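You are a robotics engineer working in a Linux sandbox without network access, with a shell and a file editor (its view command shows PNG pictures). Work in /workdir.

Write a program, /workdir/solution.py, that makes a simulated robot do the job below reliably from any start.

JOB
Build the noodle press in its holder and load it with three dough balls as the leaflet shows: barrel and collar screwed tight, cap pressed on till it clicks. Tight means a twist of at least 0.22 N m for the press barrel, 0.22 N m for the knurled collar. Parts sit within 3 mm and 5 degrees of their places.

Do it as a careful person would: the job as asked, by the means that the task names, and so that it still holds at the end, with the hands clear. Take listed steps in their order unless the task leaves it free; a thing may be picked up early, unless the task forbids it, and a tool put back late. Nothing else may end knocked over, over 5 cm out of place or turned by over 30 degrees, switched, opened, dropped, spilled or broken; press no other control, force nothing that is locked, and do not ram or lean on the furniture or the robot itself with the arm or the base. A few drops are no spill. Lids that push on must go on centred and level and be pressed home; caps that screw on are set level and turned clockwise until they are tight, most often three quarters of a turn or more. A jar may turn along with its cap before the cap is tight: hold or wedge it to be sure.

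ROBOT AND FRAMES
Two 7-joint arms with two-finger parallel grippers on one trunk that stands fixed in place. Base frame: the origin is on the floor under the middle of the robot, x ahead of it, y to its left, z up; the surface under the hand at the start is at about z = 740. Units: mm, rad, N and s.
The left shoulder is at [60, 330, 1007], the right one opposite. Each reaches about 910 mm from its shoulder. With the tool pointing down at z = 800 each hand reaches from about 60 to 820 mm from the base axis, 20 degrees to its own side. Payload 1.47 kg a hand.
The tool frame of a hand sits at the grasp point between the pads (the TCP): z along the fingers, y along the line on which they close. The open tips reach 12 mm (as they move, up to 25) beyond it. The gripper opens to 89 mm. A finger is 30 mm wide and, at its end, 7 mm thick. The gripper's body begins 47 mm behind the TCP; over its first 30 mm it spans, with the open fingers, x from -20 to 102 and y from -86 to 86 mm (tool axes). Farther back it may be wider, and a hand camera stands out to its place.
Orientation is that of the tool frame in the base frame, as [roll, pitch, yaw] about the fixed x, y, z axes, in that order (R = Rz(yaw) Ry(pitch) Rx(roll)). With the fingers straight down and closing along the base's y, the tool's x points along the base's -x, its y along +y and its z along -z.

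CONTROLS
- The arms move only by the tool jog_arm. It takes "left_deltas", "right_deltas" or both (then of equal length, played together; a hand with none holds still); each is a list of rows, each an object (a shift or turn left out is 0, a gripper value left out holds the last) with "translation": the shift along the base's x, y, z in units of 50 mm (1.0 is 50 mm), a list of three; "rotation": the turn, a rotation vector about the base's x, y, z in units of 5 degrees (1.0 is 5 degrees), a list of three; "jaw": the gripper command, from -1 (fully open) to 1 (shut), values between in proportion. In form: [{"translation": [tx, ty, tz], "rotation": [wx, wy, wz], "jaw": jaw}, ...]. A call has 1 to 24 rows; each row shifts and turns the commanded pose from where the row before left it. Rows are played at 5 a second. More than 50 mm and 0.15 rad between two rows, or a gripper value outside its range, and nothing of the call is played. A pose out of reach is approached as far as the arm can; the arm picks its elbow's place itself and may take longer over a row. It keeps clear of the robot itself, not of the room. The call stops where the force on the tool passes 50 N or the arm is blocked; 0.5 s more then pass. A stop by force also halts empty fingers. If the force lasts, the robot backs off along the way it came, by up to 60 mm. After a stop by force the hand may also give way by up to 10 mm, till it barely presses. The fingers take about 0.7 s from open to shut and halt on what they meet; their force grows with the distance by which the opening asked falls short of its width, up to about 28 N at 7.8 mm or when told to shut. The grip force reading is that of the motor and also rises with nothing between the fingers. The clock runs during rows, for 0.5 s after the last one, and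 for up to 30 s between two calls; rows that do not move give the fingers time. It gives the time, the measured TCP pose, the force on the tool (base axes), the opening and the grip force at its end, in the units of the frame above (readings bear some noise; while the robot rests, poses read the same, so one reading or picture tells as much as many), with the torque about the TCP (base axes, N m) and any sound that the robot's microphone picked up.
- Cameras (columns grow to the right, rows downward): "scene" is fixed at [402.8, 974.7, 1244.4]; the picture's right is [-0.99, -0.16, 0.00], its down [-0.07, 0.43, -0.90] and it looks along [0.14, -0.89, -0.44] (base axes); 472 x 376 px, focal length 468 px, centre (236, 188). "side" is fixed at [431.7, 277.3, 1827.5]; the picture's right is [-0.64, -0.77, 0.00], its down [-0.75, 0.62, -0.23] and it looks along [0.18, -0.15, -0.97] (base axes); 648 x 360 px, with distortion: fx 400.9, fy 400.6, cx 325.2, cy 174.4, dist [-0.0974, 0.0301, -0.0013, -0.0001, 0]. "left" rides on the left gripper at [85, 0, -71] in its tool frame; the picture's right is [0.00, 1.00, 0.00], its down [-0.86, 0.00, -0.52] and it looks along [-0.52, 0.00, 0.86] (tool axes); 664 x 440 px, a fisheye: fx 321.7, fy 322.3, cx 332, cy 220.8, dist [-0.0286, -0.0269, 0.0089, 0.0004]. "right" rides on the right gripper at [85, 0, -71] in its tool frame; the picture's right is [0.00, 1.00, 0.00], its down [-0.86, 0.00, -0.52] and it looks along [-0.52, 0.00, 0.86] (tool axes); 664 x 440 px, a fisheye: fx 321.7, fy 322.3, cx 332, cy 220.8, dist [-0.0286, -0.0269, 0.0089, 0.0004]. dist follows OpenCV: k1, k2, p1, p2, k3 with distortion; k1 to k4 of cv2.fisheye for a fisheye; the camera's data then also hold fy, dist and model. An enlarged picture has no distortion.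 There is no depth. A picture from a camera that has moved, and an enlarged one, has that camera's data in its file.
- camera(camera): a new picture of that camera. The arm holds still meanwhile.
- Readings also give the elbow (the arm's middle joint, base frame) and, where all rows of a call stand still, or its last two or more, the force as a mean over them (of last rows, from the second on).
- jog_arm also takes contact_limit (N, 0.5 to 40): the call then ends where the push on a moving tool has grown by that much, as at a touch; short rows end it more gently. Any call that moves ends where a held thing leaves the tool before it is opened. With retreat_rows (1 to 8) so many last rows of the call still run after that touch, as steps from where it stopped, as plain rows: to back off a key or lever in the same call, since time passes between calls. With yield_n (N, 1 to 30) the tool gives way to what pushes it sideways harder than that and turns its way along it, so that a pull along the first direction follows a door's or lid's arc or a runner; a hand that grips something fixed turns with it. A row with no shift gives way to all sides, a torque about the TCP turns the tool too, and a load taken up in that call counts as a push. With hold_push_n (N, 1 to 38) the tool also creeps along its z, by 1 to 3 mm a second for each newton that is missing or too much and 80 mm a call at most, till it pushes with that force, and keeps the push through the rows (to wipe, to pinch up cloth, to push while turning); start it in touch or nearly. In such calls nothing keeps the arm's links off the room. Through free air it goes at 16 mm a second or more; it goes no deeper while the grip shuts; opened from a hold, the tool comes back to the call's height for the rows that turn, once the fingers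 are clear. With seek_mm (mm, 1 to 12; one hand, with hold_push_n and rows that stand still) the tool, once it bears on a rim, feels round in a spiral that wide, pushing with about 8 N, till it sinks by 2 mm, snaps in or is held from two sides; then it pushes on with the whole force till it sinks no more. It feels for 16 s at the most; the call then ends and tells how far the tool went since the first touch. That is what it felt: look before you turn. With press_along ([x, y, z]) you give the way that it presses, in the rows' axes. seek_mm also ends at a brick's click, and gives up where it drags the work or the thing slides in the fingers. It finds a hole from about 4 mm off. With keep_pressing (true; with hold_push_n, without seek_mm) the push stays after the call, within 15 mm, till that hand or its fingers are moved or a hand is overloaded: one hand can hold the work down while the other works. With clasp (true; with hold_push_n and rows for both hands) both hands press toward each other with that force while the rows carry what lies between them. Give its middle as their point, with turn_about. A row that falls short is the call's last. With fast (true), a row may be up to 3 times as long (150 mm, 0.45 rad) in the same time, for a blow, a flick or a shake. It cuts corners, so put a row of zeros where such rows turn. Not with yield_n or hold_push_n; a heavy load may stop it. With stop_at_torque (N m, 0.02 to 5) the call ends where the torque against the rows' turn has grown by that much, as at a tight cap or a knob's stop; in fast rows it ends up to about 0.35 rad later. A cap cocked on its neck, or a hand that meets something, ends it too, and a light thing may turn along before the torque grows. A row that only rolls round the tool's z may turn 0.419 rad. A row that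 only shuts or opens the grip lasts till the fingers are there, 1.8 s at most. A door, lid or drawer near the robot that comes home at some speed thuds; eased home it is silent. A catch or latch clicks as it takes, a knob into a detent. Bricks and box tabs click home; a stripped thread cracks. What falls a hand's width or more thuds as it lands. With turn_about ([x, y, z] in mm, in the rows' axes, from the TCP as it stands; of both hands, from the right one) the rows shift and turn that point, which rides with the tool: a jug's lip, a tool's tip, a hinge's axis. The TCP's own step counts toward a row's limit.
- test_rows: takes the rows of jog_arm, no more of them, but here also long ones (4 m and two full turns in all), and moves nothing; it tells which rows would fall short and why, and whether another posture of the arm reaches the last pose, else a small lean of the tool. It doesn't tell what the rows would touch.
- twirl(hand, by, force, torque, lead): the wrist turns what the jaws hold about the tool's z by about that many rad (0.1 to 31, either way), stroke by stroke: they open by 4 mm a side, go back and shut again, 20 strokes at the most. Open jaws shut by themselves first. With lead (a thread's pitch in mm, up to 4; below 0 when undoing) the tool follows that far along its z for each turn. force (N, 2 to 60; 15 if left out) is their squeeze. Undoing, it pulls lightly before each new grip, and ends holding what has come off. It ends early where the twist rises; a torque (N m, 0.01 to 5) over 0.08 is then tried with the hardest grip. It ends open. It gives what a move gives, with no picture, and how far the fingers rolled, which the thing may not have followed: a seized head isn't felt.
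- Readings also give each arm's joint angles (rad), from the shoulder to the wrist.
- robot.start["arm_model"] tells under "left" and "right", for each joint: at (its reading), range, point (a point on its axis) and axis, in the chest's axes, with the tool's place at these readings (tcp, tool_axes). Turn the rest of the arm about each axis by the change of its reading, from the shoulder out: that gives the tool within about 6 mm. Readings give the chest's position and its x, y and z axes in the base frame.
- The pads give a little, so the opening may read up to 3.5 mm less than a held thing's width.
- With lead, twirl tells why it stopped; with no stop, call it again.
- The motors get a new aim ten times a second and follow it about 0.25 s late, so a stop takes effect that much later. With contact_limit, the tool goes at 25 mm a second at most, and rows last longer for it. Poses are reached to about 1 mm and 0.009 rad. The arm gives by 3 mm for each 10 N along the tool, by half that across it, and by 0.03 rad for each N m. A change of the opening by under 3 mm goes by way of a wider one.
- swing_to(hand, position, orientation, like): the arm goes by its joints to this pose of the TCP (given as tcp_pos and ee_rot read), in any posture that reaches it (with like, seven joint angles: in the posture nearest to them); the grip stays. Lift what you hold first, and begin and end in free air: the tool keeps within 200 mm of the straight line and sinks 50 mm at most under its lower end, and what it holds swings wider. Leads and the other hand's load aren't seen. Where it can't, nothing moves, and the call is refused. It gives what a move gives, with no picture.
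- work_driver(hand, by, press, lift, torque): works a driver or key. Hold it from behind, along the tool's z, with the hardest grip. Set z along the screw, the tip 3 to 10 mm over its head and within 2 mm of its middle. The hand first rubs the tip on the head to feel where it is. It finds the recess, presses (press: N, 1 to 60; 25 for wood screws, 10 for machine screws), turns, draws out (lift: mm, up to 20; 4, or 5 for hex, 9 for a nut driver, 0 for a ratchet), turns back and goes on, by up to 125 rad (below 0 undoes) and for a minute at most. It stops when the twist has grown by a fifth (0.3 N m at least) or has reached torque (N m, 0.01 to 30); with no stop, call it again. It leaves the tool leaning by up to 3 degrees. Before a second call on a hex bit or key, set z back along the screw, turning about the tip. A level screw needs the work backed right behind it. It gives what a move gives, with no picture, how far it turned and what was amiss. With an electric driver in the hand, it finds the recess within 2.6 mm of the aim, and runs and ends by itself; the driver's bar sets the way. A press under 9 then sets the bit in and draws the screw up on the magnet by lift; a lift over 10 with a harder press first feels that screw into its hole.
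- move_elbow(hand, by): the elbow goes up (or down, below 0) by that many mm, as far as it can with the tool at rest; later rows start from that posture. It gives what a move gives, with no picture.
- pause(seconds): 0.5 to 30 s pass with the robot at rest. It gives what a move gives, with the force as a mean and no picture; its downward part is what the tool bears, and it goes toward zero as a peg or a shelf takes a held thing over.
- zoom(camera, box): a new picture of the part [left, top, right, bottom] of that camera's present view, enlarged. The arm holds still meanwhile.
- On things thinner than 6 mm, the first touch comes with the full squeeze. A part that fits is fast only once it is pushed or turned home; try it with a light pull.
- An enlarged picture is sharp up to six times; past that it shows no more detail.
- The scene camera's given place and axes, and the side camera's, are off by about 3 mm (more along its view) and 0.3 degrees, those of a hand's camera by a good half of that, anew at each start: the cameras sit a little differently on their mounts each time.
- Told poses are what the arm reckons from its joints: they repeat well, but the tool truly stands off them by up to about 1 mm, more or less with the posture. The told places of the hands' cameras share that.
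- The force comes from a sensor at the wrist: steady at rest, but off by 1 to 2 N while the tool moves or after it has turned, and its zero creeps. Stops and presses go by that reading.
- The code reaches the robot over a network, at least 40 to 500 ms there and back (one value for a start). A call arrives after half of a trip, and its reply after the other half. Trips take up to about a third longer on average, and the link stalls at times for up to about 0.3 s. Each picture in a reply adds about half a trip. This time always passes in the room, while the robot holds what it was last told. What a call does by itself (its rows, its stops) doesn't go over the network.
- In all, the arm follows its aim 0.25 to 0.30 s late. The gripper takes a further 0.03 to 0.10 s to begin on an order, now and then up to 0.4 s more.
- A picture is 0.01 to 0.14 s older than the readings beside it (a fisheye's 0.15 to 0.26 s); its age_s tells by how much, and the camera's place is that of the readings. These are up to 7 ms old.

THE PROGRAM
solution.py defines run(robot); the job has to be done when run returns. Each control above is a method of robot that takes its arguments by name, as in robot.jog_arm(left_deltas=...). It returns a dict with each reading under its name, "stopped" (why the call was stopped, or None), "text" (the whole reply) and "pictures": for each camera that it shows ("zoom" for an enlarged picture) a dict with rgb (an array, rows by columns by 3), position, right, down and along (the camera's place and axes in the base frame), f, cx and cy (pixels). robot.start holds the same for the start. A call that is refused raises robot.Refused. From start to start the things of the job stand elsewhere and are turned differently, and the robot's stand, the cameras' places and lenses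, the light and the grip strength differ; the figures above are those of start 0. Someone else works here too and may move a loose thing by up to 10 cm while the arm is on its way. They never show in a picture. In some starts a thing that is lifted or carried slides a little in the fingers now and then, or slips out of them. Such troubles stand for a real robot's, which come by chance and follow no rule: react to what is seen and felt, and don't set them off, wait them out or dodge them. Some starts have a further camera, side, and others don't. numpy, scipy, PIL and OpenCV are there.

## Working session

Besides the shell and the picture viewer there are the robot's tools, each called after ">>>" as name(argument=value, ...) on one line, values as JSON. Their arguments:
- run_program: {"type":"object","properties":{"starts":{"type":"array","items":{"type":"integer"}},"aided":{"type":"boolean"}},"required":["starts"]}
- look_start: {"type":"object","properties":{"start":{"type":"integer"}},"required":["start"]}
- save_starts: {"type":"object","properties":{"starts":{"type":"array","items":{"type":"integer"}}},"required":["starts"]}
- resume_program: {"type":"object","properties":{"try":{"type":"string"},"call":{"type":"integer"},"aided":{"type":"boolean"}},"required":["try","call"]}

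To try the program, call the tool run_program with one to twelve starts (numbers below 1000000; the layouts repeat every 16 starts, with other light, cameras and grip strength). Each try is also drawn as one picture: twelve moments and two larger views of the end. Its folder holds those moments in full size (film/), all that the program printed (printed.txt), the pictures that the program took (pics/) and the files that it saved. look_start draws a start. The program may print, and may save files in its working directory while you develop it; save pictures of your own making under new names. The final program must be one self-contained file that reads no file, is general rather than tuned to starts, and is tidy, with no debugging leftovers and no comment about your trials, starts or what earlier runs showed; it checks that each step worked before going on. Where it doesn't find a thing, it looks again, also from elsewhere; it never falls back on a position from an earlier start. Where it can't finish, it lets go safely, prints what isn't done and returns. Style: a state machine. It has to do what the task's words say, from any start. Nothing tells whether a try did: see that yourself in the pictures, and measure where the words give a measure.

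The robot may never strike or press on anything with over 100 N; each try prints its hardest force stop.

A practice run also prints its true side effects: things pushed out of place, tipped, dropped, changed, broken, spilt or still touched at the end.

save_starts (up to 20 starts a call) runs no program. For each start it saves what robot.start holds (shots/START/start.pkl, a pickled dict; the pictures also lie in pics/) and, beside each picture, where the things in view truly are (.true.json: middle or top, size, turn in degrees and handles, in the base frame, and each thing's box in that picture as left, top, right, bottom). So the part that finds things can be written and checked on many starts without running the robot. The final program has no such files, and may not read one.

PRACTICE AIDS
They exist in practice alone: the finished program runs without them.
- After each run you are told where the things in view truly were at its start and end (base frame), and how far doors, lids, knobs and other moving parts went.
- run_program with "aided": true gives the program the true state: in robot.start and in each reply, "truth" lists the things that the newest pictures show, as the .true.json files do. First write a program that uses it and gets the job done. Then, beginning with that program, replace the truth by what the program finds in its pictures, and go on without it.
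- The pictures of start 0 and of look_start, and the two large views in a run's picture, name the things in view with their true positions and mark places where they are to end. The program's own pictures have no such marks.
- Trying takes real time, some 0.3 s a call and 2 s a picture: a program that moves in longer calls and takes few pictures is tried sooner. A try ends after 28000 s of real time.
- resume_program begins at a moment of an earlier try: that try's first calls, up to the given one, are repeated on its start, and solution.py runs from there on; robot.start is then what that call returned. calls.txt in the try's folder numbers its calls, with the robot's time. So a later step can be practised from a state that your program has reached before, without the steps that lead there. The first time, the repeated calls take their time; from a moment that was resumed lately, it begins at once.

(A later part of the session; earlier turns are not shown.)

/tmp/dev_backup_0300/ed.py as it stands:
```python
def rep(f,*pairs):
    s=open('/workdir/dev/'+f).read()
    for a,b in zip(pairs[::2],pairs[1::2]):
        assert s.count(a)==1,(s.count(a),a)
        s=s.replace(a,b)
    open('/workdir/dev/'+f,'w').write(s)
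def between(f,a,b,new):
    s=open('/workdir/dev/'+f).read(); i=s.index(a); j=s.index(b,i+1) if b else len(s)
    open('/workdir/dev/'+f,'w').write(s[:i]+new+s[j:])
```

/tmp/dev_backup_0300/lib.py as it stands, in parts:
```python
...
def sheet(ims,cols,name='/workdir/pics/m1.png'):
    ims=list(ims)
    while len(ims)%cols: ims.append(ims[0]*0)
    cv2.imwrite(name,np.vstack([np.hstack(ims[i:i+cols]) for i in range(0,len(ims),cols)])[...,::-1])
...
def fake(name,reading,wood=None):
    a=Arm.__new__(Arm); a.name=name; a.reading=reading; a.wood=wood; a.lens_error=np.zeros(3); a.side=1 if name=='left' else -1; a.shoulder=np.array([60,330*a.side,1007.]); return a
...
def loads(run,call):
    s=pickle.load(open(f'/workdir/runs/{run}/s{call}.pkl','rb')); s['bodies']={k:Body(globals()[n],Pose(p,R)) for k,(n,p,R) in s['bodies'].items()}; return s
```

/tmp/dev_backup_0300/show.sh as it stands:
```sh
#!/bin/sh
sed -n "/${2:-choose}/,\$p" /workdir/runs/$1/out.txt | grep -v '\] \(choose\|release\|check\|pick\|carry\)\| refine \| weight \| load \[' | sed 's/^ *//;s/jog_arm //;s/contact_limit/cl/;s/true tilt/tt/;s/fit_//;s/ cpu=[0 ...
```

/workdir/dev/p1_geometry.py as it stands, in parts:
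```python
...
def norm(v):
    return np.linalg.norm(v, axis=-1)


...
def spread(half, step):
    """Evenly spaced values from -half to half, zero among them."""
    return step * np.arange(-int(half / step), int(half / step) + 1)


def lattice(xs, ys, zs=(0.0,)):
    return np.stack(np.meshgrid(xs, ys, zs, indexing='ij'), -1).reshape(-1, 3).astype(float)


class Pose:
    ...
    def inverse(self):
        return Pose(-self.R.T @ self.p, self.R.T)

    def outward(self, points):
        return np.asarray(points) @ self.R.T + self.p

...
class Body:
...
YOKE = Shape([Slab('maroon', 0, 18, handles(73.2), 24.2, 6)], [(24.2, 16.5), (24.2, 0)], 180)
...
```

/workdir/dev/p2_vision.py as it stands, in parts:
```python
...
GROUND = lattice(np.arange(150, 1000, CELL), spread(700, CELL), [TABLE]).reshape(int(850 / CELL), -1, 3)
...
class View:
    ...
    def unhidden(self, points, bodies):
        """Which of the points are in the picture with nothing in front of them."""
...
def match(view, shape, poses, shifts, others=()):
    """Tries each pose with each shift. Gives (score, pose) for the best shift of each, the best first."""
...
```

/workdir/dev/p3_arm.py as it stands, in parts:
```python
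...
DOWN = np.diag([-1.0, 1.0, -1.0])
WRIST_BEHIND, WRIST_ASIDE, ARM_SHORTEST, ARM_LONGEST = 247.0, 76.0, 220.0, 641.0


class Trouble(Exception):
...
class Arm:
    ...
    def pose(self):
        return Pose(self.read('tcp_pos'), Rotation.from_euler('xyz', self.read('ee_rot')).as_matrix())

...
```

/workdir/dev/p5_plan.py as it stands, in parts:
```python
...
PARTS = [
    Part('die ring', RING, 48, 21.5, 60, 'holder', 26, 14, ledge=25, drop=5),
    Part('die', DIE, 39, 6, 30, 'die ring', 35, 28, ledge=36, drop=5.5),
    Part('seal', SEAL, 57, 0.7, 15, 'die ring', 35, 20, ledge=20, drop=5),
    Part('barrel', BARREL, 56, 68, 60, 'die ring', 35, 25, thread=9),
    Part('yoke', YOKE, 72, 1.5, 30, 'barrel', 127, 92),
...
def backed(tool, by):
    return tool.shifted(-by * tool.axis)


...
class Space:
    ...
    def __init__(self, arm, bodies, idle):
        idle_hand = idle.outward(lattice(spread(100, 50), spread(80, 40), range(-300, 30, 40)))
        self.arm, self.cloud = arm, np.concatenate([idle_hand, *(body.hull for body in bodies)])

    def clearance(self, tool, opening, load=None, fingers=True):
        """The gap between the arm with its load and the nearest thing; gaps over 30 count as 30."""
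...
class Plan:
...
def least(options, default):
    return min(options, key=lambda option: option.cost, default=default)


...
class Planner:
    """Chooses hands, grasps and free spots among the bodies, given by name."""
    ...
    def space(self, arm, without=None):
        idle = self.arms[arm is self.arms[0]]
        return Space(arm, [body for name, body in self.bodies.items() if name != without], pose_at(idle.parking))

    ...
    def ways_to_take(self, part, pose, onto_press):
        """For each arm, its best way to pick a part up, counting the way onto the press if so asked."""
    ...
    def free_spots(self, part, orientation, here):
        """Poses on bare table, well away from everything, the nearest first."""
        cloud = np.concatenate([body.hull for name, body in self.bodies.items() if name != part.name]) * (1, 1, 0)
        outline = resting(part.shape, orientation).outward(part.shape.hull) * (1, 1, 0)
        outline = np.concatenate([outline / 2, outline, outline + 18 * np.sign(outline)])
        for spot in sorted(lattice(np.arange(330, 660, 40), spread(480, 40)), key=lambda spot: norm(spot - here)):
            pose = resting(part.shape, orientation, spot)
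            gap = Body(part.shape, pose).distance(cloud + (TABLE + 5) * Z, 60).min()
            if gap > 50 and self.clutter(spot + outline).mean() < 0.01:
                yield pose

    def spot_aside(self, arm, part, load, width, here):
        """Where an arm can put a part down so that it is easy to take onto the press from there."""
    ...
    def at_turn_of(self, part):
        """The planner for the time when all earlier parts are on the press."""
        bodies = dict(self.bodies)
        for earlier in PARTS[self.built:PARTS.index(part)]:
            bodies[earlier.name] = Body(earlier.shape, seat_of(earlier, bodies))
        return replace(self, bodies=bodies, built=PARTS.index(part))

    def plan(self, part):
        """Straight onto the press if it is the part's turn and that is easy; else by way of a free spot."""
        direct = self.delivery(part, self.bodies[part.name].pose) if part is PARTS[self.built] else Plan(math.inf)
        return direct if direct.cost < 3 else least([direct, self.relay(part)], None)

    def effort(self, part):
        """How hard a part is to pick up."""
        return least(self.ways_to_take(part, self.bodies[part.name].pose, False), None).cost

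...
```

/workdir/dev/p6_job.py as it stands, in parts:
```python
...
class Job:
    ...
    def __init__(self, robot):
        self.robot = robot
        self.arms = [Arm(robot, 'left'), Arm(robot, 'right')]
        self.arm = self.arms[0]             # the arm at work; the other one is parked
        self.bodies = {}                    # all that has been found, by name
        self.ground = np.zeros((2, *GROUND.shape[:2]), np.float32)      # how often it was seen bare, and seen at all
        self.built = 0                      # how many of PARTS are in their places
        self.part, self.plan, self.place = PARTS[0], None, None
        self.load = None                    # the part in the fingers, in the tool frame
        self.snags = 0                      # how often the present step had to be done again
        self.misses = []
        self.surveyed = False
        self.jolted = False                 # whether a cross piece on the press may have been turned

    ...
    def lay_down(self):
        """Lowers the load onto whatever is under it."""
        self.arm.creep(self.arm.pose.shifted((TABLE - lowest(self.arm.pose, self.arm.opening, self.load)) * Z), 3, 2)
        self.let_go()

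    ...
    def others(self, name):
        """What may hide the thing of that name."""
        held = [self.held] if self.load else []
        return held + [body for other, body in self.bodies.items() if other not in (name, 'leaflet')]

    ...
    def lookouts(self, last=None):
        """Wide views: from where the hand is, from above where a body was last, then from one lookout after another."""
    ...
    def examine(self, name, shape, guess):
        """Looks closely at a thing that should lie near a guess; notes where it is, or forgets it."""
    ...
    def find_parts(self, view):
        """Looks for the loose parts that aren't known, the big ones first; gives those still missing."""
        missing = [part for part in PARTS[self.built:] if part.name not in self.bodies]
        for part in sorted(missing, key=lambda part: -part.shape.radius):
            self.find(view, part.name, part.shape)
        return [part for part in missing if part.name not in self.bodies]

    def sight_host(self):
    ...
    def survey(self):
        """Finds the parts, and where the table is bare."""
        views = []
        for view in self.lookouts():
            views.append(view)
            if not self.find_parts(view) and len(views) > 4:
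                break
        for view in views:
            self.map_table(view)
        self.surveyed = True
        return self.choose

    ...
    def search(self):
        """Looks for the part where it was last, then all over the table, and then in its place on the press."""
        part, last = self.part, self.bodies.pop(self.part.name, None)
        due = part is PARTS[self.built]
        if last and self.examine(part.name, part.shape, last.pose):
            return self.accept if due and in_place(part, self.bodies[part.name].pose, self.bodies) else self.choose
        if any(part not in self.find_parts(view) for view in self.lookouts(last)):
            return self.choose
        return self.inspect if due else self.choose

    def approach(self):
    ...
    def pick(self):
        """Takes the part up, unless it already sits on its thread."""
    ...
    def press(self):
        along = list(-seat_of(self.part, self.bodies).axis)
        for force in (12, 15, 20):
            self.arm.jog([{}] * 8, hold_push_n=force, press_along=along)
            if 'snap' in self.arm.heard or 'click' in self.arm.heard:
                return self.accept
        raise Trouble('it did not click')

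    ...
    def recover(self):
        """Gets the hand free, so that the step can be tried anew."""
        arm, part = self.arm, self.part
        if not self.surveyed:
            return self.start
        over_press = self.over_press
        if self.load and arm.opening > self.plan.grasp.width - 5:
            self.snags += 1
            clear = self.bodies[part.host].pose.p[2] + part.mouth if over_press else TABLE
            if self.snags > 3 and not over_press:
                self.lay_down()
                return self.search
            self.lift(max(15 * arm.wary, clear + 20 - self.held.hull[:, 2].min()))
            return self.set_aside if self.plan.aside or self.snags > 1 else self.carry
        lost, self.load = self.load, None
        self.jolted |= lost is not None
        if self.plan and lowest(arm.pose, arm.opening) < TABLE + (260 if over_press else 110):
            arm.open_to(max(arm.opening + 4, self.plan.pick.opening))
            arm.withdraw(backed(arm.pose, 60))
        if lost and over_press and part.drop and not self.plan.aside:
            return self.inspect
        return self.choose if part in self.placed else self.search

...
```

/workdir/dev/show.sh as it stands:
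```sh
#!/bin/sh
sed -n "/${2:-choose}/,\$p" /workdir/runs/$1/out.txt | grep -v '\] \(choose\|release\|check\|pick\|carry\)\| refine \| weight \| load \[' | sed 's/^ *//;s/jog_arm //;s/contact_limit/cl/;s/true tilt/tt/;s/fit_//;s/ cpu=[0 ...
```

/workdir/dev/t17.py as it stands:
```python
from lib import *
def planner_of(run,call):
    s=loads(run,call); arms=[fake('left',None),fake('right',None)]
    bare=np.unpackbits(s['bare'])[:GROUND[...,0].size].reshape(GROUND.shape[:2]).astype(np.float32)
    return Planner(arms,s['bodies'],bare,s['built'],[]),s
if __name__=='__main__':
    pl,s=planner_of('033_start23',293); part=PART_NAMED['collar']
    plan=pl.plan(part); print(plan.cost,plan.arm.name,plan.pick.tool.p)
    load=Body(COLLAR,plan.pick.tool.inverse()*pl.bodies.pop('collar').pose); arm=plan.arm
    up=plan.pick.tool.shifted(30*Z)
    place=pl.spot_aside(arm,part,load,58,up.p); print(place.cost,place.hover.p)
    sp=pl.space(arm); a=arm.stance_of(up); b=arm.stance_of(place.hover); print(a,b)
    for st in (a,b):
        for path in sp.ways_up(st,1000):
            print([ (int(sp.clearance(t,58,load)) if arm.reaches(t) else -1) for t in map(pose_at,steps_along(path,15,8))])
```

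>>> run_program(starts=[27,28,29,30,33], aided=true)

```text
start 27: the program ran to its end; ended at 1690 s after 772 calls; force stops 0; side effects: none; picture: runs/035_start27/film.png
truly, at the start (base frame, mm): six-sided die ring middle [403.0, 126.0, 757.0], turned -87.0 degrees; seven-hole die middle [520.0, 351.0, 747.0], turned -158.0 degrees; rubber seal middle [611.0, 247.0, 742.0], turned 78.0 degrees; dark handle yoke middle [731.0, 273.0, 749.0], turned -94.0 degrees; stiff dough ball middle [368.0, -20.0, 754.0], turned -63.0 degrees; stiff dough ball middle [608.0, -266.0, 754.0], turned -35.0 degrees; stiff dough ball middle [514.0, -300.0, 754.0], turned 44.0 degrees; plunger peg middle [494.0, 69.0, 792.0], turned -19.0 degrees; pale plunger bar middle [713.0, -83.0, 748.0], turned -94.0 degrees; press barrel middle [428.0, 212.0, 803.0], turned 108.0 degrees; knurled collar middle [621.0, -142.0, 747.0], turned 72.0 degrees; plunger cap middle [628.0, -27.0, 750.0], turned 172.0 degrees
truly, at the end (base frame, mm): six-sided die ring middle [595.0, 70.0, 771.0], turned -29.0 degrees; rubber seal middle [595.0, 70.0, 776.0], turned 92.0 degrees; dark handle yoke middle [595.0, 69.0, 880.0], turned -90.0 degrees; stiff dough ball middle [368.0, -20.0, 754.0], turned -63.0 degrees; stiff dough ball middle [608.0, -266.0, 754.0], turned -35.0 degrees; stiff dough ball middle [514.0, -300.0, 754.0], turned 44.0 degrees; plunger peg middle [494.0, 69.0, 792.0], turned -19.0 degrees; pale plunger bar middle [713.0, -83.0, 748.0], turned -94.0 degrees; press barrel middle [595.0, 70.0, 842.0], turned 68.0 degrees; knurled collar middle [455.0, -48.0, 747.0], turned -114.0 degrees; plunger cap middle [441.0, -4.0, 750.0], turned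 -180.0 degrees; purple lined steaming tray middle [580.0, -445.0, 765.0], turned -96.0 degrees
die ring: D
die ring: the left arm stopped as it drew back: stopped in row 6 (left hand): the held thing left the tool; the commanded pose is now the measured one
die: D
seal: D
barrel: D
yoke: D
collar: D
collar: it is not seen in its place
collar: it is not seen in its place
collar: it is not seen in its place
collar: it is not seen in its place
collar: it is not seen in its place
collar: it is not seen in its place
collar: it is not seen in its place
collar: it is not seen in its place
collar: it is not seen in its place
Not done: collar, dough ball 1, dough ball 2, dough ball 3, peg, bar, cap

start 28: the program ran to its end; ended at 3873 s after 2195 calls; force stops 0; side effects: np ball3 is still touched; picture: runs/035_start28/film.png
truly, at the start (base frame, mm): six-sided die ring middle [430.0, 173.0, 757.0], turned -123.0 degrees; seven-hole die middle [471.0, -15.0, 747.0], turned 89.0 degrees; rubber seal middle [530.0, 147.0, 742.0], turned 113.0 degrees; dark handle yoke middle [717.0, 155.0, 749.0], turned -90.0 degrees; stiff dough ball middle [499.0, -376.0, 754.0], turned 19.0 degrees; stiff dough ball middle [535.0, 70.0, 754.0], turned 171.0 degrees; stiff dough ball middle [479.0, -70.0, 754.0], turned 155.0 degrees; plunger peg middle [587.0, -281.0, 792.0], turned 117.0 degrees; pale plunger bar middle [727.0, -186.0, 748.0], turned 81.0 degrees; press barrel middle [493.0, 302.0, 803.0], turned 124.0 degrees; knurled collar middle [400.0, -211.0, 747.0], turned 12.0 degrees; plunger cap middle [611.0, -213.0, 750.0], turned -168.0 degrees
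truly, at the end (base frame, mm): six-sided die ring middle [595.0, -30.0, 771.0], turned -149.0 degrees; seven-hole die middle [595.0, -30.0, 789.0], turned 152.0 degrees; rubber seal middle [595.0, -30.0, 776.0], turned 43.0 degrees; dark handle yoke middle [595.0, -29.0, 880.0], turned -92.0 degrees; stiff dough ball middle [592.0, -34.0, 837.0], turned -76.0 degrees; stiff dough ball middle [598.0, -27.0, 810.0], turned -77.0 degrees; stiff dough ball middle [172.0, -86.0, 746.0], turned 73.0 degrees; plunger peg middle [587.0, -281.0, 792.0], turned 117.0 degrees; pale plunger bar middle [727.0, -186.0, 748.0], turned 81.0 degrees; press barrel middle [595.0, -30.0, 842.0], turned 129.0 degrees; knurled collar middle [595.0, -30.0, 896.0], turned -5.0 degrees; plunger cap middle [611.0, -213.0, 750.0], turned -168.0 degrees
die ring: D
die: D
seal: D
barrel: D
yoke: D
yoke: it has slid in the fingers
yoke: it has slid in the fingers
collar: D
dough ball 1: D
dough ball 2: D
Not done: dough ball 3, peg, bar, cap

start 29: the program ran to its end; ended at 1298 s after 635 calls; force stops 0; side effects: np peg was dropped, not set down; np yoke was dropped, not set down; np bar was dropped, not set down; picture: runs/035_start29/film.png
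truly, at the start (base frame, mm): six-sided die ring middle [533.0, 370.0, 757.0], turned -23.0 degrees; seven-hole die middle [674.0, 465.0, 747.0], turned 3.0 degrees; rubber seal middle [618.0, 350.0, 749.0], turned 90.0 degrees; dark handle yoke middle [726.0, 266.0, 749.0], turned -90.0 degrees; stiff dough ball middle [382.0, -90.0, 754.0], turned 40.0 degrees; stiff dough ball middle [565.0, -90.0, 754.0], turned 111.0 degrees; stiff dough ball middle [383.0, 1.0, 754.0], turned 149.0 degrees; plunger peg middle [632.0, -151.0, 792.0], turned -6.0 degrees; pale plunger bar middle [734.0, -64.0, 748.0], turned -94.0 degrees; press barrel middle [370.0, 76.0, 803.0], turned -63.0 degrees; knurled collar middle [461.0, 153.0, 747.0], turned -65.0 degrees; plunger cap middle [625.0, -42.0, 750.0], turned -97.0 degrees
truly, at the end (base frame, mm): six-sided die ring middle [595.0, 120.0, 771.0], turned 32.0 degrees; seven-hole die middle [595.0, 120.0, 789.0], turned -88.0 degrees; rubber seal middle [595.0, 120.0, 776.0], turned 144.0 degrees; dark handle yoke middle [595.0, 120.0, 880.0], turned -90.0 degrees; stiff dough ball middle [591.0, 121.0, 862.0], turned 20.0 degrees; stiff dough ball middle [591.0, 122.0, 810.0], turned 118.0 degrees; stiff dough ball middle [599.0, 118.0, 836.0], turned -135.0 degrees; plunger peg middle [597.0, 120.0, 928.0], turned 94.0 degrees; pale plunger bar middle [599.0, 119.0, 959.0], turned -91.0 degrees; press barrel middle [595.0, 120.0, 842.0], turned 96.0 degrees; knurled collar middle [595.0, 120.0, 896.0], turned 61.0 degrees; plunger cap middle [600.0, 119.0, 978.0], turned -108.0 degrees; purple lined steaming tray middle [580.0, -395.0, 765.0], turned -96.0 degrees
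die ring: D
die: D
seal: D
barrel: D
yoke: D
collar: D
dough ball 1: D
dough ball 2: D
dough ball 3: D
peg: D
bar: D
cap: D
The press is built and loaded.

start 30: the program ran to its end; ended at 2230 s after 897 calls; force stops 0; side effects: np cap on the floor; picture: runs/035_start30/film.png
truly, at the start (base frame, mm): six-sided die ring middle [374.0, 114.0, 757.0], turned 1.0 degrees; seven-hole die middle [614.0, 147.0, 747.0], turned 28.0 degrees; rubber seal middle [597.0, 281.0, 742.0], turned 80.0 degrees; dark handle yoke middle [772.0, 179.0, 749.0], turned -95.0 degrees; stiff dough ball middle [719.0, -116.0, 754.0], turned -10.0 degrees; stiff dough ball middle [442.0, -268.0, 754.0], turned -22.0 degrees; stiff dough ball middle [527.0, 14.0, 754.0], turned 31.0 degrees; plunger peg middle [664.0, -251.0, 792.0], turned 61.0 degrees; pale plunger bar middle [818.0, -193.0, 748.0], turned 92.0 degrees; press barrel middle [507.0, 225.0, 803.0], turned -70.0 degrees; knurled collar middle [463.0, -102.0, 747.0], turned -150.0 degrees; plunger cap middle [599.0, -377.0, 750.0], turned -167.0 degrees
truly, at the end (base frame, mm): six-sided die ring middle [645.0, -30.0, 771.0], turned 32.0 degrees; seven-hole die middle [645.0, -30.0, 789.0], turned 31.0 degrees; rubber seal middle [645.0, -31.0, 776.0], turned -110.0 degrees; dark handle yoke middle [646.0, -30.0, 880.0], turned -91.0 degrees; stiff dough ball middle [643.0, -26.0, 810.0], turned -163.0 degrees; stiff dough ball middle [644.0, -26.0, 862.0], turned -29.0 degrees; stiff dough ball middle [646.0, -35.0, 836.0], turned 30.0 degrees; plunger peg middle [645.0, -32.0, 929.0], turned 63.0 degrees; pale plunger bar middle [645.0, -33.0, 959.0], turned 90.0 degrees; press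 barrel middle [645.0, -30.0, 842.0], turned -130.0 degrees; knurled collar middle [645.0, -30.0, 896.0], turned -144.0 degrees
die ring: D
die: D
seal: D
barrel: D
yoke: the left arm stopped on its way: stopped in row 14 (left hand): the held thing left the tool; the commanded pose is now the measured one
yoke: D
collar: D
dough ball 1: D
dough ball 2: D
dough ball 3: D
peg: D
bar: D
cap: D
cap: it is not seen in its place
cap: it is not seen in its place
cap: it is not seen in its place
cap: it is not seen in its place
cap: it is not seen in its place
cap: it is not seen in its place
cap: it is not seen in its place
cap: it is not seen in its place
cap: it is not seen in its place
Not done: cap

start 33: the program ran to its end; ended at 846 s after 470 calls; force stops 0; side effects: none; picture: runs/035_start33/film.png
truly, at the start (base frame, mm): six-sided die ring middle [534.0, 165.0, 757.0], turned -76.0 degrees; seven-hole die middle [395.0, 282.0, 747.0], turned -122.0 degrees; rubber seal middle [551.0, 291.0, 742.0], turned 99.0 degrees; dark handle yoke middle [731.0, 168.0, 749.0], turned -95.0 degrees; stiff dough ball middle [508.0, 2.0, 754.0], turned 19.0 degrees; stiff dough ball middle [574.0, -108.0, 754.0], turned -49.0 degrees; stiff dough ball middle [600.0, -236.0, 754.0], turned 168.0 degrees; plunger peg middle [460.0, -71.0, 792.0], turned -15.0 degrees; pale plunger bar middle [715.0, -173.0, 748.0], turned -91.0 degrees; press barrel middle [409.0, 52.0, 803.0], turned -15.0 degrees; knurled collar middle [415.0, -150.0, 747.0], turned 91.0 degrees; plunger cap middle [590.0, -316.0, 750.0], turned 12.0 degrees; purple lined steaming tray middle [580.0, -495.0, 765.0], turned -96.0 degrees; white noodle nest middle [745.0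, -416.0, 749.0], turned -150.0 degrees; white noodle nest middle [745.0, -504.0, 749.0], turned 170.0 degrees
truly, at the end (base frame, mm): six-sided die ring middle [428.0, -33.0, 768.0], turned -1.0 degrees; seven-hole die middle [395.0, 282.0, 747.0], turned -122.0 degrees; rubber seal middle [551.0, 291.0, 742.0], turned 99.0 degrees; dark handle yoke middle [731.0, 168.0, 749.0], turned -95.0 degrees; stiff dough ball middle [486.0, -19.0, 754.0], turned 22.0 degrees; stiff dough ball middle [574.0, -108.0, 754.0], turned -49.0 degrees; stiff dough ball middle [600.0, -236.0, 754.0], turned 168.0 degrees; plunger peg middle [329.0, -68.0, 758.0], turned -34.0 degrees; pale plunger bar middle [715.0, -173.0, 748.0], turned -91.0 degrees; press barrel middle [411.0, 80.0, 803.0], turned -9.0 degrees; knurled collar middle [415.0, -150.0, 747.0], turned 91.0 degrees; plunger cap middle [590.0, -316.0, 750.0], turned 12.0 degrees; purple lined steaming tray middle [580.0, -495.0, 765.0], turned -96.0 degrees
die ring: D
barrel: it is not properly between the fingers, which are 47 mm apart
barrel: it is not properly between the fingers, which are 46 mm apart
Not done: die ring, die, seal, barrel, yoke, collar, dough ball 1, dough ball 2, dough ball 3, peg, bar, cap
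```

```bash
cd /workdir/dev; ./show.sh 035_start33 "DROPPED" 130 | grep -v 'e 0.[0-3]' | head -70; echo; tail -12 ../runs/035_start33/out.txt | cut -c1-150
```

```text
DROPPED die ring row 11 [567.9 -28.0 847.8]
TROUBLE D
[69 t=117] recover die ring
[71 t=122] search die ring
#30 loose RING [427.2 -34.2 768.0] tilt 90.0 yaw -75.1 e 0.75 c 1.00 err [-0.8 -1.2 0.0] tt 90 yaw -1.0
[73 t=122] approach barrel
#31 loose BARREL [410.0 49.8 803.5] tilt 0.0 yaw -0.0 e 0.83 c 0.78 err [ 1.0 -2.2 0.5] tt 0 yaw -15.0
plan right cost 2.8 grasp 0.0 lean 0 twist 152 open 72 aside
[84 t=145] set_aside barrel
TROUBLE it is not properly between the fingers, which are 47 mm apart
[85 t=146] recover barrel
[87 t=151] search barrel
#32 loose BARREL [412.4 70.7 803.5] tilt 0.0 yaw -0.0 e 0.78 c 0.82 err [ 0.4 -2.3 0.5] tt 0 yaw -2.0
[89 t=151] approach barrel
#33 loose BARREL [411.1 72.7 803.5] tilt 0.0 yaw 0.0 e 0.77 c 0.76 err [-0.9 -0.3 0.5] tt 0 yaw -2.0
plan left cost 2.8 grasp 0.0 lean 0 twist 141 open 72 aside
[99 t=180] set_aside barrel
#35 freely BARREL [408.9 79.9 834.6] tilt 0.0 yaw -0.0 e 0.90 c 0.89 err [-0.1 -0.1 1.6] tt 0 yaw -2.0
103 {'cl': 3} [410.2, 79.5, 829.8] F [-0.1, -0.3, -2.7] w 55.7 touch
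#36 loose BARREL [410.3 79.8 803.5] tilt 0.0 yaw -0.1 e 0.75 c 0.76 err [0.3 0.8 0.5] tt 0 yaw -2.0
[107 t=192] approach barrel
#37 loose BARREL [409.9 80.1 803.5] tilt 0.0 yaw -0.1 e 0.82 c 0.77 err [-0.1 1.1 0.5] tt 0 yaw -2.0
plan left cost 2.8 grasp 0.0 lean 0 twist 140 open 72 aside
[118 t=210] set_aside barrel
#39 freely BARREL [410.2 78.9 833.7] tilt 0.6 yaw 0.0 e 0.91 c 0.91 err [-0.8 -0.1 1.7] tt 0 yaw -2.0
122 {'cl': 3} [409.8, 80.4, 830.6] F [0.1, 0.1, -2.5] w 55.7 touch
#40 loose BARREL [409.7 79.9 803.5] tilt 0.0 yaw -0.0 e 0.91 c 0.73 err [-0.3 -0.1 0.5] tt 0 yaw -2.0
[126 t=222] approach barrel
#41 loose BARREL [409.9 79.9 803.5] tilt 0.0 yaw -0.0 e 0.85 c 0.73 err [-0.1 -0.1 0.5] tt 0 yaw -2.0
plan left cost 2.8 grasp 0.0 lean 0 twist 141 open 72 aside
[137 t=240] set_aside barrel
#43 freely BARREL [409.6 81.5 835.1] tilt 0.5 yaw -0.0 e 0.90 c 0.91 err [-0.4 0.5 1.1] tt 1 yaw -2.0
141 {'cl': 3} [409.8, 79.7, 829.7] F [-0.3, -0.1, -2.4] w 55.7 touch
#44 loose BARREL [409.3 80.3 803.5] tilt 0.0 yaw -0.0 e 0.84 c 0.76 err [-0.7 0.3 0.5] tt 0 yaw -2.0
[145 t=252] approach barrel
#45 loose BARREL [408.5 80.4 803.5] tilt 0.0 yaw -0.0 e 0.81 c 0.76 err [-1.5 0.4 0.5] tt 0 yaw -2.0
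plan left cost 2.8 grasp 0.0 lean 0 twist 156 open 72 aside
[156 t=271] set_aside barrel
#47 freely BARREL [409.9 80.3 834.4] tilt 0.2 yaw -14.8 e 0.89 c 0.89 err [-0.1 0.3 1.4] tt 0 yaw -17.0
160 {'cl': 3} [409.9, 80.2, 829.2] F [-0.2, 0.1, -2.7] w 55.3 touch
#48 loose BARREL [410.1 80.4 803.5] tilt 0.0 yaw -15.4 e 0.82 c 0.77 err [0.1 0.4 0.5] tt 0 yaw -18.0
[164 t=282] approach barrel
#49 loose BARREL [411.9 79.1 803.5] tilt 0.0 yaw -15.4 e 0.75 c 0.84 err [ 1.9 -0.9 0.5] tt 0 yaw -18.0
plan right cost 2.7 grasp 0.0 lean 0 twist 155 open 72 aside
[176 t=308] set_aside barrel
#51 freely BARREL [410.3 79.7 835.8] tilt 0.3 yaw -14.9 e 0.97 c 0.90 err [ 0.3 -1.3 1.8] tt 0 yaw -18.0
180 {'cl': 3} [409.9, 80.4, 829.2] F [-0.3, 0.2, -2.5] w 56.0 touch
#52 loose BARREL [409.7 78.9 803.5] tilt 0.0 yaw -15.2 e 0.79 c 0.84 err [-0.3 -2.1 0.5] tt 0 yaw -18.0
[184 t=320] approach barrel
#53 loose BARREL [410.3 79.3 803.5] tilt 0.0 yaw -15.2 e 0.83 c 0.83 err [ 0.3 -1.7 0.5] tt 0 yaw -18.0
plan right cost 2.7 grasp 0.0 lean 0 twist 155 open 72 aside
[195 t=339] set_aside barrel
#55 freely BARREL [410.3 80.4 835.3] tilt 0.8 yaw 0.2 e 0.97 c 0.93 err [ 0.3 -1.6 1.3] tt 1 yaw -2.0
199 {'cl': 3} [409.9, 80.3, 829.7] F [0.0, -0.1, -1.9] w 56.0 touch
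#56 loose BARREL [409.3 79.6 803.5] tilt 0.0 yaw 0.1 e 0.88 c 0.84 err [ 0.3 -2.4 0.5] tt 0 yaw -3.0
[203 t=351] approach barrel
#57 loose BARREL [409.5 79.5 803.5] tilt 0.0 yaw 0.1 e 0.73 c 0.83 err [ 0.5 -2.5 0.5] tt 0 yaw -3.0
plan right cost 2.8 grasp 0.0 lean 0 twist 139 open 72 aside
[214 t=370] set_aside barrel
#59 freely BARREL [410.2 80.2 835.0] tilt 0.7 yaw -0.2 e 0.97 c 0.92 err [ 0.2 -1.8 1.0] tt 1 yaw -4.0
218 {'cl': 3} [409.9, 80.5, 829.5] F [-0.2, 0.0, -2.1] w 56.0 touch
#60 loose BARREL [409.3 80.2 803.5] tilt 0.0 yaw 0.3 e 0.87 c 0.83 err [ 0.3 -2.8 0.5] tt 0 yaw -3.0
[222 t=381] approach barrel
#61 loose BARREL [410.1 81.0 803.5] tilt 0.0 yaw 0.3 e 0.84 c 0.83 err [ 1.1 -2.0 0.5] tt 0 yaw -3.0
plan right cost 2.8 grasp 0.0 lean 0 twist 139 open 72 aside
[229 t=397] set_aside barrel
#63 freely BARREL [410.0 80.1 834.8] tilt 0.6 yaw 0.3 e 0.97 c 0.92 err [-0.0 -1.9 1.8] tt 1 yaw -3.0
233 {'cl': 3} [409.8, 80.3, 829.7] F [-0.2, -0.3, -2.1] w 56.0 touch
#64 loose BARREL [409.6 78.9 803.5] tilt 0.0 yaw -0.2 e 0.87 c 0.85 err [ 0.6 -3.1 0.5] tt 0 yaw -4.0
[237 t=408] approach barrel

[449 t=800 cpu=167] approach barrel
     #111 fit_loose BARREL [410.3  81.2 803.5] tilt 0.0 yaw 0.0 e 0.75 c 0.76 err [0.3 0.2 0.5] true tilt 0 yaw -9.0
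     plan left cost 2.8 grasp 0.0 lean 0 twist 140 open 72 aside
[453 t=816 cpu=169] pick barrel
     weight [-0.1  0.1 -2.8]
[461 t=830 cpu=169] set_aside barrel
     #112 refine BARREL [409.5  80.5 832.5] tilt 0.6 yaw -0.0 e 0.65 c 0.87 err [-0.5  1.5 -1.5] true tilt 1 yaw -9.0
     #113 fit_freely BARREL [409.6  79.5 835.1] tilt 0.8 yaw -0.0 e 0.89 c 0.92 err [-0.4  0.5  1.1] true tilt 1 yaw -9.0
     465 jog_arm {'contact_limit': 3} [410.4, 80.0, 829.7] F [0.1, 0.2, -2.6] w 56.0 touch
     #114 fit_loose BARREL [409.6  80.2 803.5] tilt 0.0 yaw -0.1 e 0.90 c 0.76 err [-1.4  0.2  0.5] true tilt 0 yaw -9.0
[469 t=841 cpu=171] give_up barrel
[469 t=841 cpu=171] recover barrel
```

```bash
cd /workdir/dev; ./show.sh 035_start27 "DROPPED collar" 130 | head -8; grep "CAP" ../runs/035_start27/out.txt | tail -1;  echo; ./show.sh 035_start28 "approach dough ball 3" 130 | grep -v 'e 0.[0-5]' | head -24; grep "DROPPED" ../runs/035_start28/out.txt;  grep "DROPPED cap" ../runs/035_start30/out.txt
```

```text
DROPPED collar row 13 [481.8 -44.6 978.3]
TROUBLE D
[321 t=680] recover collar
[321 t=680] search collar
#76 loose COLLAR [ 584.7 -375.0 747.0] tilt 0.0 yaw -0.0 e 0.42 c 0.46 err [ 129.7 -327.0 0.0] tt 0 yaw -114.0
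#77 loose COLLAR [597.8 77.2 891.2] tilt 0.0 yaw -0.0 e 0.36 c 0.50 err [142.8 125.2 144.2] tt 0 yaw -114.0
#78 loose COLLAR [770.8 289.9 747.0] tilt 0.0 yaw -0.0 e 0.25 c 0.90 err [315.8 337.9 0.0] tt 0 yaw -114.0
#79 loose COLLAR [765.2 269.7 757.0] tilt 4.5 yaw 0.0 e 0.39 c 0.95 err [310.2 317.7 10.0] tt 0 yaw -114.0
     #61 fit_loose CAP [449.8 -39.9 750.5] tilt 0.0 yaw 14.9 e 0.97 c 0.98 err [-1.2  1.1  0.5] true tilt 0 yaw -174.0

[476 t=1175] approach dough ball 3
plan left cost 0.3 grasp 0.0 lean 0 twist 89 open 44 
[480 t=1188] search dough ball 3
#133 loose BALL [ 758.0 -466.8 753.9] tilt 0.0 yaw 0.0 e 0.63 c 0.92 err [ 166.0 -432.8 -83.1] tt 102 yaw -76.0
#141 loose BALL [177.0 -92.1 753.8] tilt 0.0 yaw 0.0 e 0.76 c 0.87 err [ 5.0 -6.1 7.8] tt 8 yaw 145.0
[522 t=1248] approach dough ball 3
plan left cost 2.8 grasp 2.0 lean 0 twist 209 open 44 
[526 t=1264] search dough ball 3
#168 loose BALL [176.8 -92.0 753.8] tilt 0.0 yaw -0.0 e 0.77 c 0.88 err [ 4.8 -6.0 7.8] tt 8 yaw 145.0
[571 t=1323] approach dough ball 3
plan left cost 2.8 grasp 2.0 lean 0 twist 210 open 44 
[575 t=1338] search dough ball 3
#188 loose BALL [ 757.6 -466.3 753.9] tilt 0.0 yaw -0.0 e 0.63 c 0.93 err [ 165.6 -432.3 -83.1] tt 102 yaw -76.0
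#195 loose BALL [177.0 -92.2 753.8] tilt 0.0 yaw 0.0 e 0.78 c 0.88 err [ 5.0 -6.2 7.8] tt 9 yaw 145.0
[620 t=1398] approach dough ball 3
plan left cost 2.8 grasp 2.0 lean 0 twist 209 open 44 
[624 t=1412] search dough ball 3
#212 loose BALL [ 752.3 -459.7 759.8] tilt 0.0 yaw -0.0 e 0.65 c 0.93 err [ 160.3 -425.7 -77.2] tt 102 yaw -76.0
#219 loose BALL [177.0 -91.8 753.8] tilt 0.0 yaw -0.0 e 0.77 c 0.87 err [ 5.0 -5.8 7.8] tt 12 yaw 145.0
[666 t=1469] approach dough ball 3
plan left cost 2.8 grasp 2.0 lean 0 twist 209 open 44 
[670 t=1484] search dough ball 3
#239 loose BALL [ 735.9 -546.3 766.3] tilt 0.0 yaw -0.0 e 0.63 c 0.87 err [ 143.9 -512.3 -70.7] tt 102 yaw -76.0
#243 loose BALL [ 752.8 -460.4 759.3] tilt 0.0 yaw -0.0 e 0.65 c 0.93 err [ 160.8 -426.4 -77.7] tt 102 yaw -76.0
  DROPPED die ring row 3 [448.1 154.9 865.2]
  DROPPED die row 4 [535.2   3.2 830.2]
  DROPPED seal row 7 [546.7  12.6 842.2]
  DROPPED barrel row 11 [497.1  47.8 898.0]
  DROPPED yoke row 17 [517.8  39.5 936.0]
  DROPPED collar row 7 [ 399.9 -210.5  977.7]
  DROPPED dough ball 1 row 7 [494.4 -94.6 925.0]
  DROPPED dough ball 2 row 15 [549.8 -97.1 947.6]
  DROPPED cap row 16 [ 605.6  -76.5 1028.2]
```

```bash
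cd /workdir/dev; python3 - <<'E'
from ed import *
rep('p3_arm.py',"WRIST_BEHIND, WRIST_ASIDE, ARM_SHORTEST, ARM_LONGEST = 247.0, 76.0, 220.0, 641.0\n",
"WRIST_BEHIND, WRIST_ASIDE, ARM_SHORTEST, ARM_LONGEST = 247.0, 76.0, 220.0, 641.0\nHAND_ROOM = lattice(spread(100, 50), spread(80, 40), range(-300, 30, 40))       # in the tool frame\n")
rep('p5_plan.py','''        idle_hand = idle.outward(lattice(spread(100, 50), spread(80, 40), range(-300, 30, 40)))
        self.arm, self.cloud = arm, np.concatenate([idle_hand, *(body.hull for body in bodies)])
''','''        self.arm, self.cloud = arm, np.concatenate([idle.outward(HAND_ROOM), *(body.hull for body in bodies)])
''',
'''        """Poses on bare table, well away from everything, the nearest first."""
        cloud = np.concatenate([body.hull for name, body in self.bodies.items() if name != part.name]) * (1, 1, 0)
''','''        """Poses on bare table, the nearest first, well away from everything and from the hand that goes for the due part."""
        cloud = [body.hull for name, body in self.bodies.items() if name != part.name]
        if part is not PARTS[self.built] and (pick := self.unhindered().pick):
            cloud.append(pick.tool.outward(HAND_ROOM))
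        cloud = np.concatenate(cloud) * (1, 1, 0)
''')
between('p5_plan.py','    def effort(self, part):',None,'''    def easiest(self, part):
        return least(self.ways_to_take(part, self.bodies[part.name].pose, False), None)

    def among(self, names):
        return replace(self, bodies={name: self.bodies[name] for name in names})

    def unhindered(self):
        """How the due part would be picked up if no later part lay near it."""
        due, *later = PARTS[self.built:]
        if due.name not in self.bodies:
            return Plan(math.inf)
        return self.among(self.bodies.keys() - {other.name for other in later}).easiest(due)

    def next_part(self):
        """The due part, unless a later one is in its way or would be shut in by it."""
        due, *later = PARTS[self.built:]
        later = [other for other in later if other.name in self.bodies]
        wish = self.unhindered()
        if wish.pick and self.easiest(due).cost > max(6, wish.cost + 2):
            tools = [backed(wish.pick.tool, by) for by in (0, 40, 80)]
            gaps = {other: min(self.among([other.name]).space(wish.arm).clearance(tool, wish.pick.opening) for tool in tools)
                    for other in later}
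            for other in sorted(later, key=gaps.get):
                if gaps[other] < 15 and self.easiest(other).cost < 6:
                    return other
        if due.shape is YOKE:
            for other in later:
                if self.at_turn_of(other).easiest(other).cost > self.easiest(other).cost + 2:
                    return other
        return due


''')
rep('p6_job.py',
"        self.misses = []\n","        self.misses = []\n        self.doubted = []                   # loose parts that may have been pushed since they were seen\n",
'''        """Looks for the loose parts that aren't known, the big ones first; gives those still missing."""
''','''        """Checks the doubted parts and looks for the unknown ones, the big ones first; tells whether all are known."""
        for part in list(self.doubted):
            body = self.bodies[part.name]
            if norm(body.middle - view.pose.p) < 450 and view.unhidden(body.hull, self.others(part.name)).mean() > 0.8:
                self.doubted.remove(part)
                self.examine(part.name, part.shape, body.pose)
''',
"        return [part for part in missing if part.name not in self.bodies]\n","        return not self.doubted and all(part.name in self.bodies for part in missing)\n",
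"            if not self.find_parts(view) and len(views) > 4:","            if self.find_parts(view) and len(views) > 4:",
'''        if any(part not in self.find_parts(view) for view in self.lookouts(last)):
            return self.choose
        return self.inspect if due else self.choose
''','''        self.doubted = [other for other in PARTS[self.built:] if other.name in self.bodies and not last]
        for view in self.lookouts(last):
            if self.find_parts(view):
                break
        return self.inspect if due and part.name not in self.bodies else self.choose
''',
'''        """Looks for the part where it was last, then all over the table, and then in its place on the press."""
''','''        """Looks for the part where it was last, then all over the table, and then in its place on the press.

        A part that has no last place has fallen, and may have pushed others.
        """
''',
'''        lost, self.load = self.load, None
''','''        if self.load and arm.opening > max(9, self.plan.grasp.width - part.squeeze + 4):
            self.lay_down()
            return self.search
        lost, self.load = self.load, None
''')
E
cat > t18.py <<'E'
from t17 import *
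import t17
def planner_of(run,call):
    s=loads(run,call); arms=[fake('left',None),fake('right',None)]
    b=np.unpackbits(s['bare']); w=GROUND.shape[1]; n=len(b)//w
    bare=np.zeros(GROUND.shape[:2],np.float32); bare[-n:]=b[:n*w].reshape(n,w)
    return Planner(arms,s['bodies'],bare,s['built'],[]),s
if __name__=='__main__':
  pl,s=planner_of('035_start33',73)
  for i in range(5):
    t=time.time(); part=pl.next_part(); plan=pl.plan(part); print(part.name,pl.unhindered().cost,pl.easiest(PARTS[pl.built]).cost,plan.cost,plan.aside)
    if not plan.aside: break
    b=pl.bodies.pop(part.name); load=Body(part.shape,plan.pick.tool.inverse()*b.pose)
    place=pl.spot_aside(plan.arm,part,load,plan.grasp.width,b.middle); pl.bodies[part.name]=Body(part.shape,place.tool*load.pose); print(b.middle,pl.bodies[part.name].middle,time.time()-t)
E
python3 t18.py
```

```text
barrel 3.0721022557877253 11.310524157261547 2.7772927890561925 True
[408.33  51.58 803.5 ] [ 410.  -280.   803.5] 1.5518641471862793
die ring 3.0721022557877253 3.0721022557877253 6.016813917006465 True
[427.18 -34.19 768.  ] [330.   40.  757.5] 1.018934726715088
die ring 0.2724873228082169 0.2724873228082169 0.3169607255202156 False
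```

```bash
cd /workdir/dev; cat > stats.py <<'E'
import glob,re,sys,numpy as np,collections
T=collections.defaultdict(list);F=collections.defaultdict(list)
for f in sorted(glob.glob('/workdir/runs/%s_*/out.txt'%sys.argv[1])):
    for l in open(f):
        m=re.match(r'\s*#(\d+) fit_loose (\w+) \[(.*?)\] tilt (\S+) yaw \S+ e (\S+) c (\S+)(?: err \[(.*?)\] true tilt (\d+))?',l)
        if not m or m[2]=='HOLDER': continue
        e,c=float(m[5]),float(m[6]); tag=f.split('/')[3].replace('start','')+'#'+m[1]
        if not m[7]: 
            if e<0.8: F[m[2]].append((e,c,tag+'?'+m[3]))
            continue
        err=np.linalg.norm([float(x) for x in m[7].split()]); dt=abs(float(m[4])-float(m[8]))
        if m[2] in('BALL',): dt=0
        if m[2] in('DIE','SEAL','COLLAR','YOKE','BAR'): dt=min(dt,180-dt)
        (T if err<7 and dt<10 else F)[m[2]].append((e,c,tag+' %.0f/%.0f'%(err,dt)))
for k in T:
    t=sorted(T[k]); f=sorted([x for x in F[k] if x[1]>.35],reverse=True)
    print(k,len(t),'true e',[x[0] for x in t[:6]],'c',sorted(x[1] for x in t)[:3]); print('   false',len(f),[f'{a} {b} {c}' for a,b,c in f[:4]])
E
python3 stats.py '03[1-5]'
```

```text
YOKE 78 true e [0.51, 0.58, 0.61, 0.64, 0.65, 0.65] c [0.66, 0.69, 0.7]
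   false 3 ['0.31 0.61 035_27#9 45/0', '0.28 0.58 035_28#59 51/0', '0.13 0.71 033_25#75 9/0']
BAR 51 true e [0.62, 0.62, 0.64, 0.66, 0.67, 0.67] c [0.56, 0.57, 0.62]
   false 1 ['0.19 0.63 031_14#87 66/0']
SEAL 59 true e [0.69, 0.76, 0.76, 0.77, 0.77, 0.78] c [0.92, 0.93, 0.94]
   false 0 []
DIE 54 true e [0.68, 0.77, 0.77, 0.8, 0.81, 0.83] c [0.6, 0.71, 0.71]
   false 37 ['0.56 0.93 035_28#15 569/20', '0.55 0.97 035_33#16 908/18', '0.48 0.84 032_1#13 767/5', '0.47 0.8 032_22#29 752/2']
CAP 52 true e [0.55, 0.57, 0.57, 0.81, 0.83, 0.84] c [0.88, 0.89, 0.9]
   false 1 ['0.37 0.63 035_29#126 15/3']
BALL 160 true e [0.74, 0.82, 0.83, 0.85, 0.86, 0.86] c [0.4, 0.41, 0.5]
   false 1197 ['0.89 0.85 035_28#744 10/0', '0.89 0.84 035_28#775 10/0', '0.87 1.0 033_24#391 263/0', '0.86 0.84 035_28#681 10/0']
BARREL 102 true e [0.27, 0.6, 0.61, 0.61, 0.61, 0.62] c [0.58, 0.66, 0.66]
   false 1 ['0.22 0.67 035_29#46 22/0']
PEG 45 true e [0.73, 0.75, 0.75, 0.75, 0.75, 0.77] c [0.48, 0.51, 0.51]
   false 17 ['0.37 0.41 033_26#130 610/0', '0.33 0.85 033_26#138 758/0', '0.31 0.73 033_26#145 711/0', '0.31 0.69 033_26#135 701/0']
COLLAR 77 true e [0.0, 0.6, 0.66, 0.76, 0.77, 0.79] c [0.25, 0.5, 0.92]
   false 104 ['0.73 1.0 033_25#17 505/10', '0.61 0.78 035_27#106 336/3', '0.6 0.77 035_27#142 334/3', '0.59 0.74 035_27#115 335/4']
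RING 69 true e [0.19, 0.27, 0.42, 0.49, 0.59, 0.6] c [0.38, 0.63, 0.74]
   false 55 ['0.73 1.0 033_24#27?496.2 204.3 757.5', '0.68 1.0 032_16#23 256/0', '0.55 0.88 033_23#32 11/178', '0.52 1.0 032_16#30 242/0']
```

```bash
cd /workdir/dev; grep -H "fit_loose CAP.* e 0.5[5-7]" ../runs/03[1-5]*/out.txt | cut -c9-150; grep -H "fit_loose BARREL.* e 0.\(27\|60\|61\)" ../runs/03[1-5]*/out.txt | cut -c9-150;  grep -H "fit_loose RING.* e 0.\(49\|59\|60\)" ../runs/03[1-5]*/out.txt | cut -c9-150; grep -A4 "#17 fit_loose" ../runs/033_start25/out.txt| cut -c1-150; grep "#391 " ../runs/033_start24/out.txt; grep -A9 "#23 " ../runs/032_start16/out.txt | cut -c1-150; python3 - <<'E'
from lib import *
sheet([cv2.imread(f'/workdir/runs/{r}/f{i:03d}.jpg')[...,::-1] for r,i in [('033_start24',391),('033_start25',17),('035_start27',106),('032_start16',23)]],4)
E
```

```text
031_start14/out.txt:     #14 fit_loose CAP [ 599.7 -379.4  750.5] tilt 0.0 yaw -0.0 e 0.57 c 0.96 err [ 0.7 -2.4  0.5] true tilt 0 yaw -167.0
031_start14/out.txt:     #15 fit_loose CAP [ 599.7 -379.4  750.5] tilt 0.0 yaw -0.0 e 0.57 c 0.97 err [ 0.7 -2.4  0.5] true tilt 0 yaw -167.0
031_start14/out.txt:     #16 fit_loose CAP [ 599.7 -379.5  750.5] tilt 0.0 yaw -0.0 e 0.55 c 0.96 err [ 0.7 -2.5  0.5] true tilt 0 yaw -167.0
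031_start14/out.txt:     #20 fit_loose BARREL [507.0 227.1 803.5] tilt 0.0 yaw -0.0 e 0.61 c 0.86 err [0.0 2.1 0.5] true tilt 0 yaw -70.0
033_start26/out.txt:     #50 fit_loose BARREL [631.5 139.2 803.5] tilt 0.0 yaw 0.0 e 0.61 c 0.77 err [ 1.5 -0.8  0.5] true tilt 0 yaw 39.0
033_start26/out.txt:     #52 fit_loose BARREL [629.6 140.2 803.5] tilt 0.0 yaw 0.0 e 0.61 c 0.77 err [ 0.6 -0.8  0.5] true tilt 0 yaw 37.0
035_start29/out.txt:     #45 fit_loose BARREL [562.8 281.2 768.0] tilt 90.0 yaw -169.1 e 0.27 c 0.81 err [-3.2  6.2  0.0] true tilt 90 yaw 95.
035_start29/out.txt:     #47 fit_loose BARREL [566.4 276.5 768.0] tilt 90.0 yaw 5.7 e 0.60 c 1.00 err [ 0.4  1.5 -0.0] true tilt 90 yaw 95.0
032_start16/out.txt:     #12 fit_loose RING [507.1 436.5 757.5] tilt 0.0 yaw -17.2 e 0.60 c 0.85 err [-2.9  1.5  0.5] true tilt 0 yaw 161.0
032_start16/out.txt:     #13 fit_loose RING [507.0 436.7 757.5] tilt 0.0 yaw 41.3 e 0.59 c 0.84 err [-3.0  1.7  0.5] true tilt 0 yaw 161.0
033_start24/out.txt:     #53 fit_loose RING [495.7 489.9 771.1] tilt 90.0 yaw 41.5 e 0.49 c 0.86 err [-0.3  0.9  3.1] true tilt 90 yaw -140.0
     #17 fit_loose COLLAR [741.3 472.6 756.3] tilt 9.6 yaw 0.3 e 0.73 c 1.00 err [252.3 437.6   9.3] true tilt 0 yaw -162.0
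     #18 fit_loose COLLAR [761.8 487.8 747.0] tilt 0.0 yaw -0.0 e 0.49 c 1.00 err [272.8 452.8   0.0] true tilt 0 yaw -162.0
     #19 fit_loose DIE [617.9 509.6 747.0] tilt 0.0 yaw -16.4 e 0.68 c 0.80 err [0.9 3.6 0.0] true tilt 0 yaw -76.0
     #20 fit_loose BALL [663.2 -10.2 753.8] tilt 0.0 yaw -0.0 e 0.90 c 0.97 err [-0.8 -0.2 -0.2] true tilt 0 yaw 119.0
     #21 fit_loose BALL [ 848.2 -323.8  753.8] tilt 0.0 yaw -0.0 e 0.29 c 0.95 err [ 184.2 -313.8   -0.2] true tilt 0 yaw 119.0
     #391 fit_loose BALL [452.6  -0.5 753.9] tilt 0.0 yaw 0.0 e 0.87 c 1.00 err [-190.4 -172.5  -56.1] true tilt 40 yaw 164.0
     #23 fit_loose RING [518.6 179.4 757.5] tilt 0.0 yaw -2.7 e 0.68 c 1.00 err [   8.6 -255.6    0.5] true tilt 0 yaw 161.0
     #24 fit_loose RING [ 663.3 -113.8  757.5] tilt 0.0 yaw 2.6 e 0.23 c 0.64 err [ 153.3 -548.8    0.5] true tilt 0 yaw 161.0
     #25 fit_loose RING [ 783.8 -652.2  757.5] tilt 0.0 yaw 25.1 e 0.39 c 0.37 err [  273.8 -1087.2     0.5] true tilt 0 yaw 161.0
     #26 fit_loose RING [ 783.6 -652.2  757.5] tilt 0.0 yaw 25.4 e 0.42 c 0.37 err [  273.6 -1087.2     0.5] true tilt 0 yaw 161.0
     #27 fit_loose CAP [465.1 -20.6 750.5] tilt 0.0 yaw -0.0 e 0.93 c 0.96 err [-0.9 -0.6  0.5] true tilt 0 yaw -102.0
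     #28 fit_loose BALL [ 624.1 -240.8  753.8] tilt 0.0 yaw -0.0 e 0.95 c 0.73 err [ 0.1  0.2 -0.2] true tilt 0 yaw 53.0
     #29 fit_loose RING [ 654.2 -118.0  757.5] tilt 0.0 yaw 39.8 e 0.23 c 0.63 err [ 144.2 -553.0    0.5] true tilt 0 yaw 161.0
     #30 fit_loose RING [572.7 200.8 757.5] tilt 0.0 yaw -1.7 e 0.52 c 1.00 err [  62.7 -234.2    0.5] true tilt 0 yaw 161.0
     #31 fit_loose RING [509.1 435.5 757.5] tilt 0.0 yaw 41.4 e 0.86 c 0.77 err [-0.9  0.5  0.5] true tilt 0 yaw 161.0
[64 t=111 cpu=31] choose die ring
```

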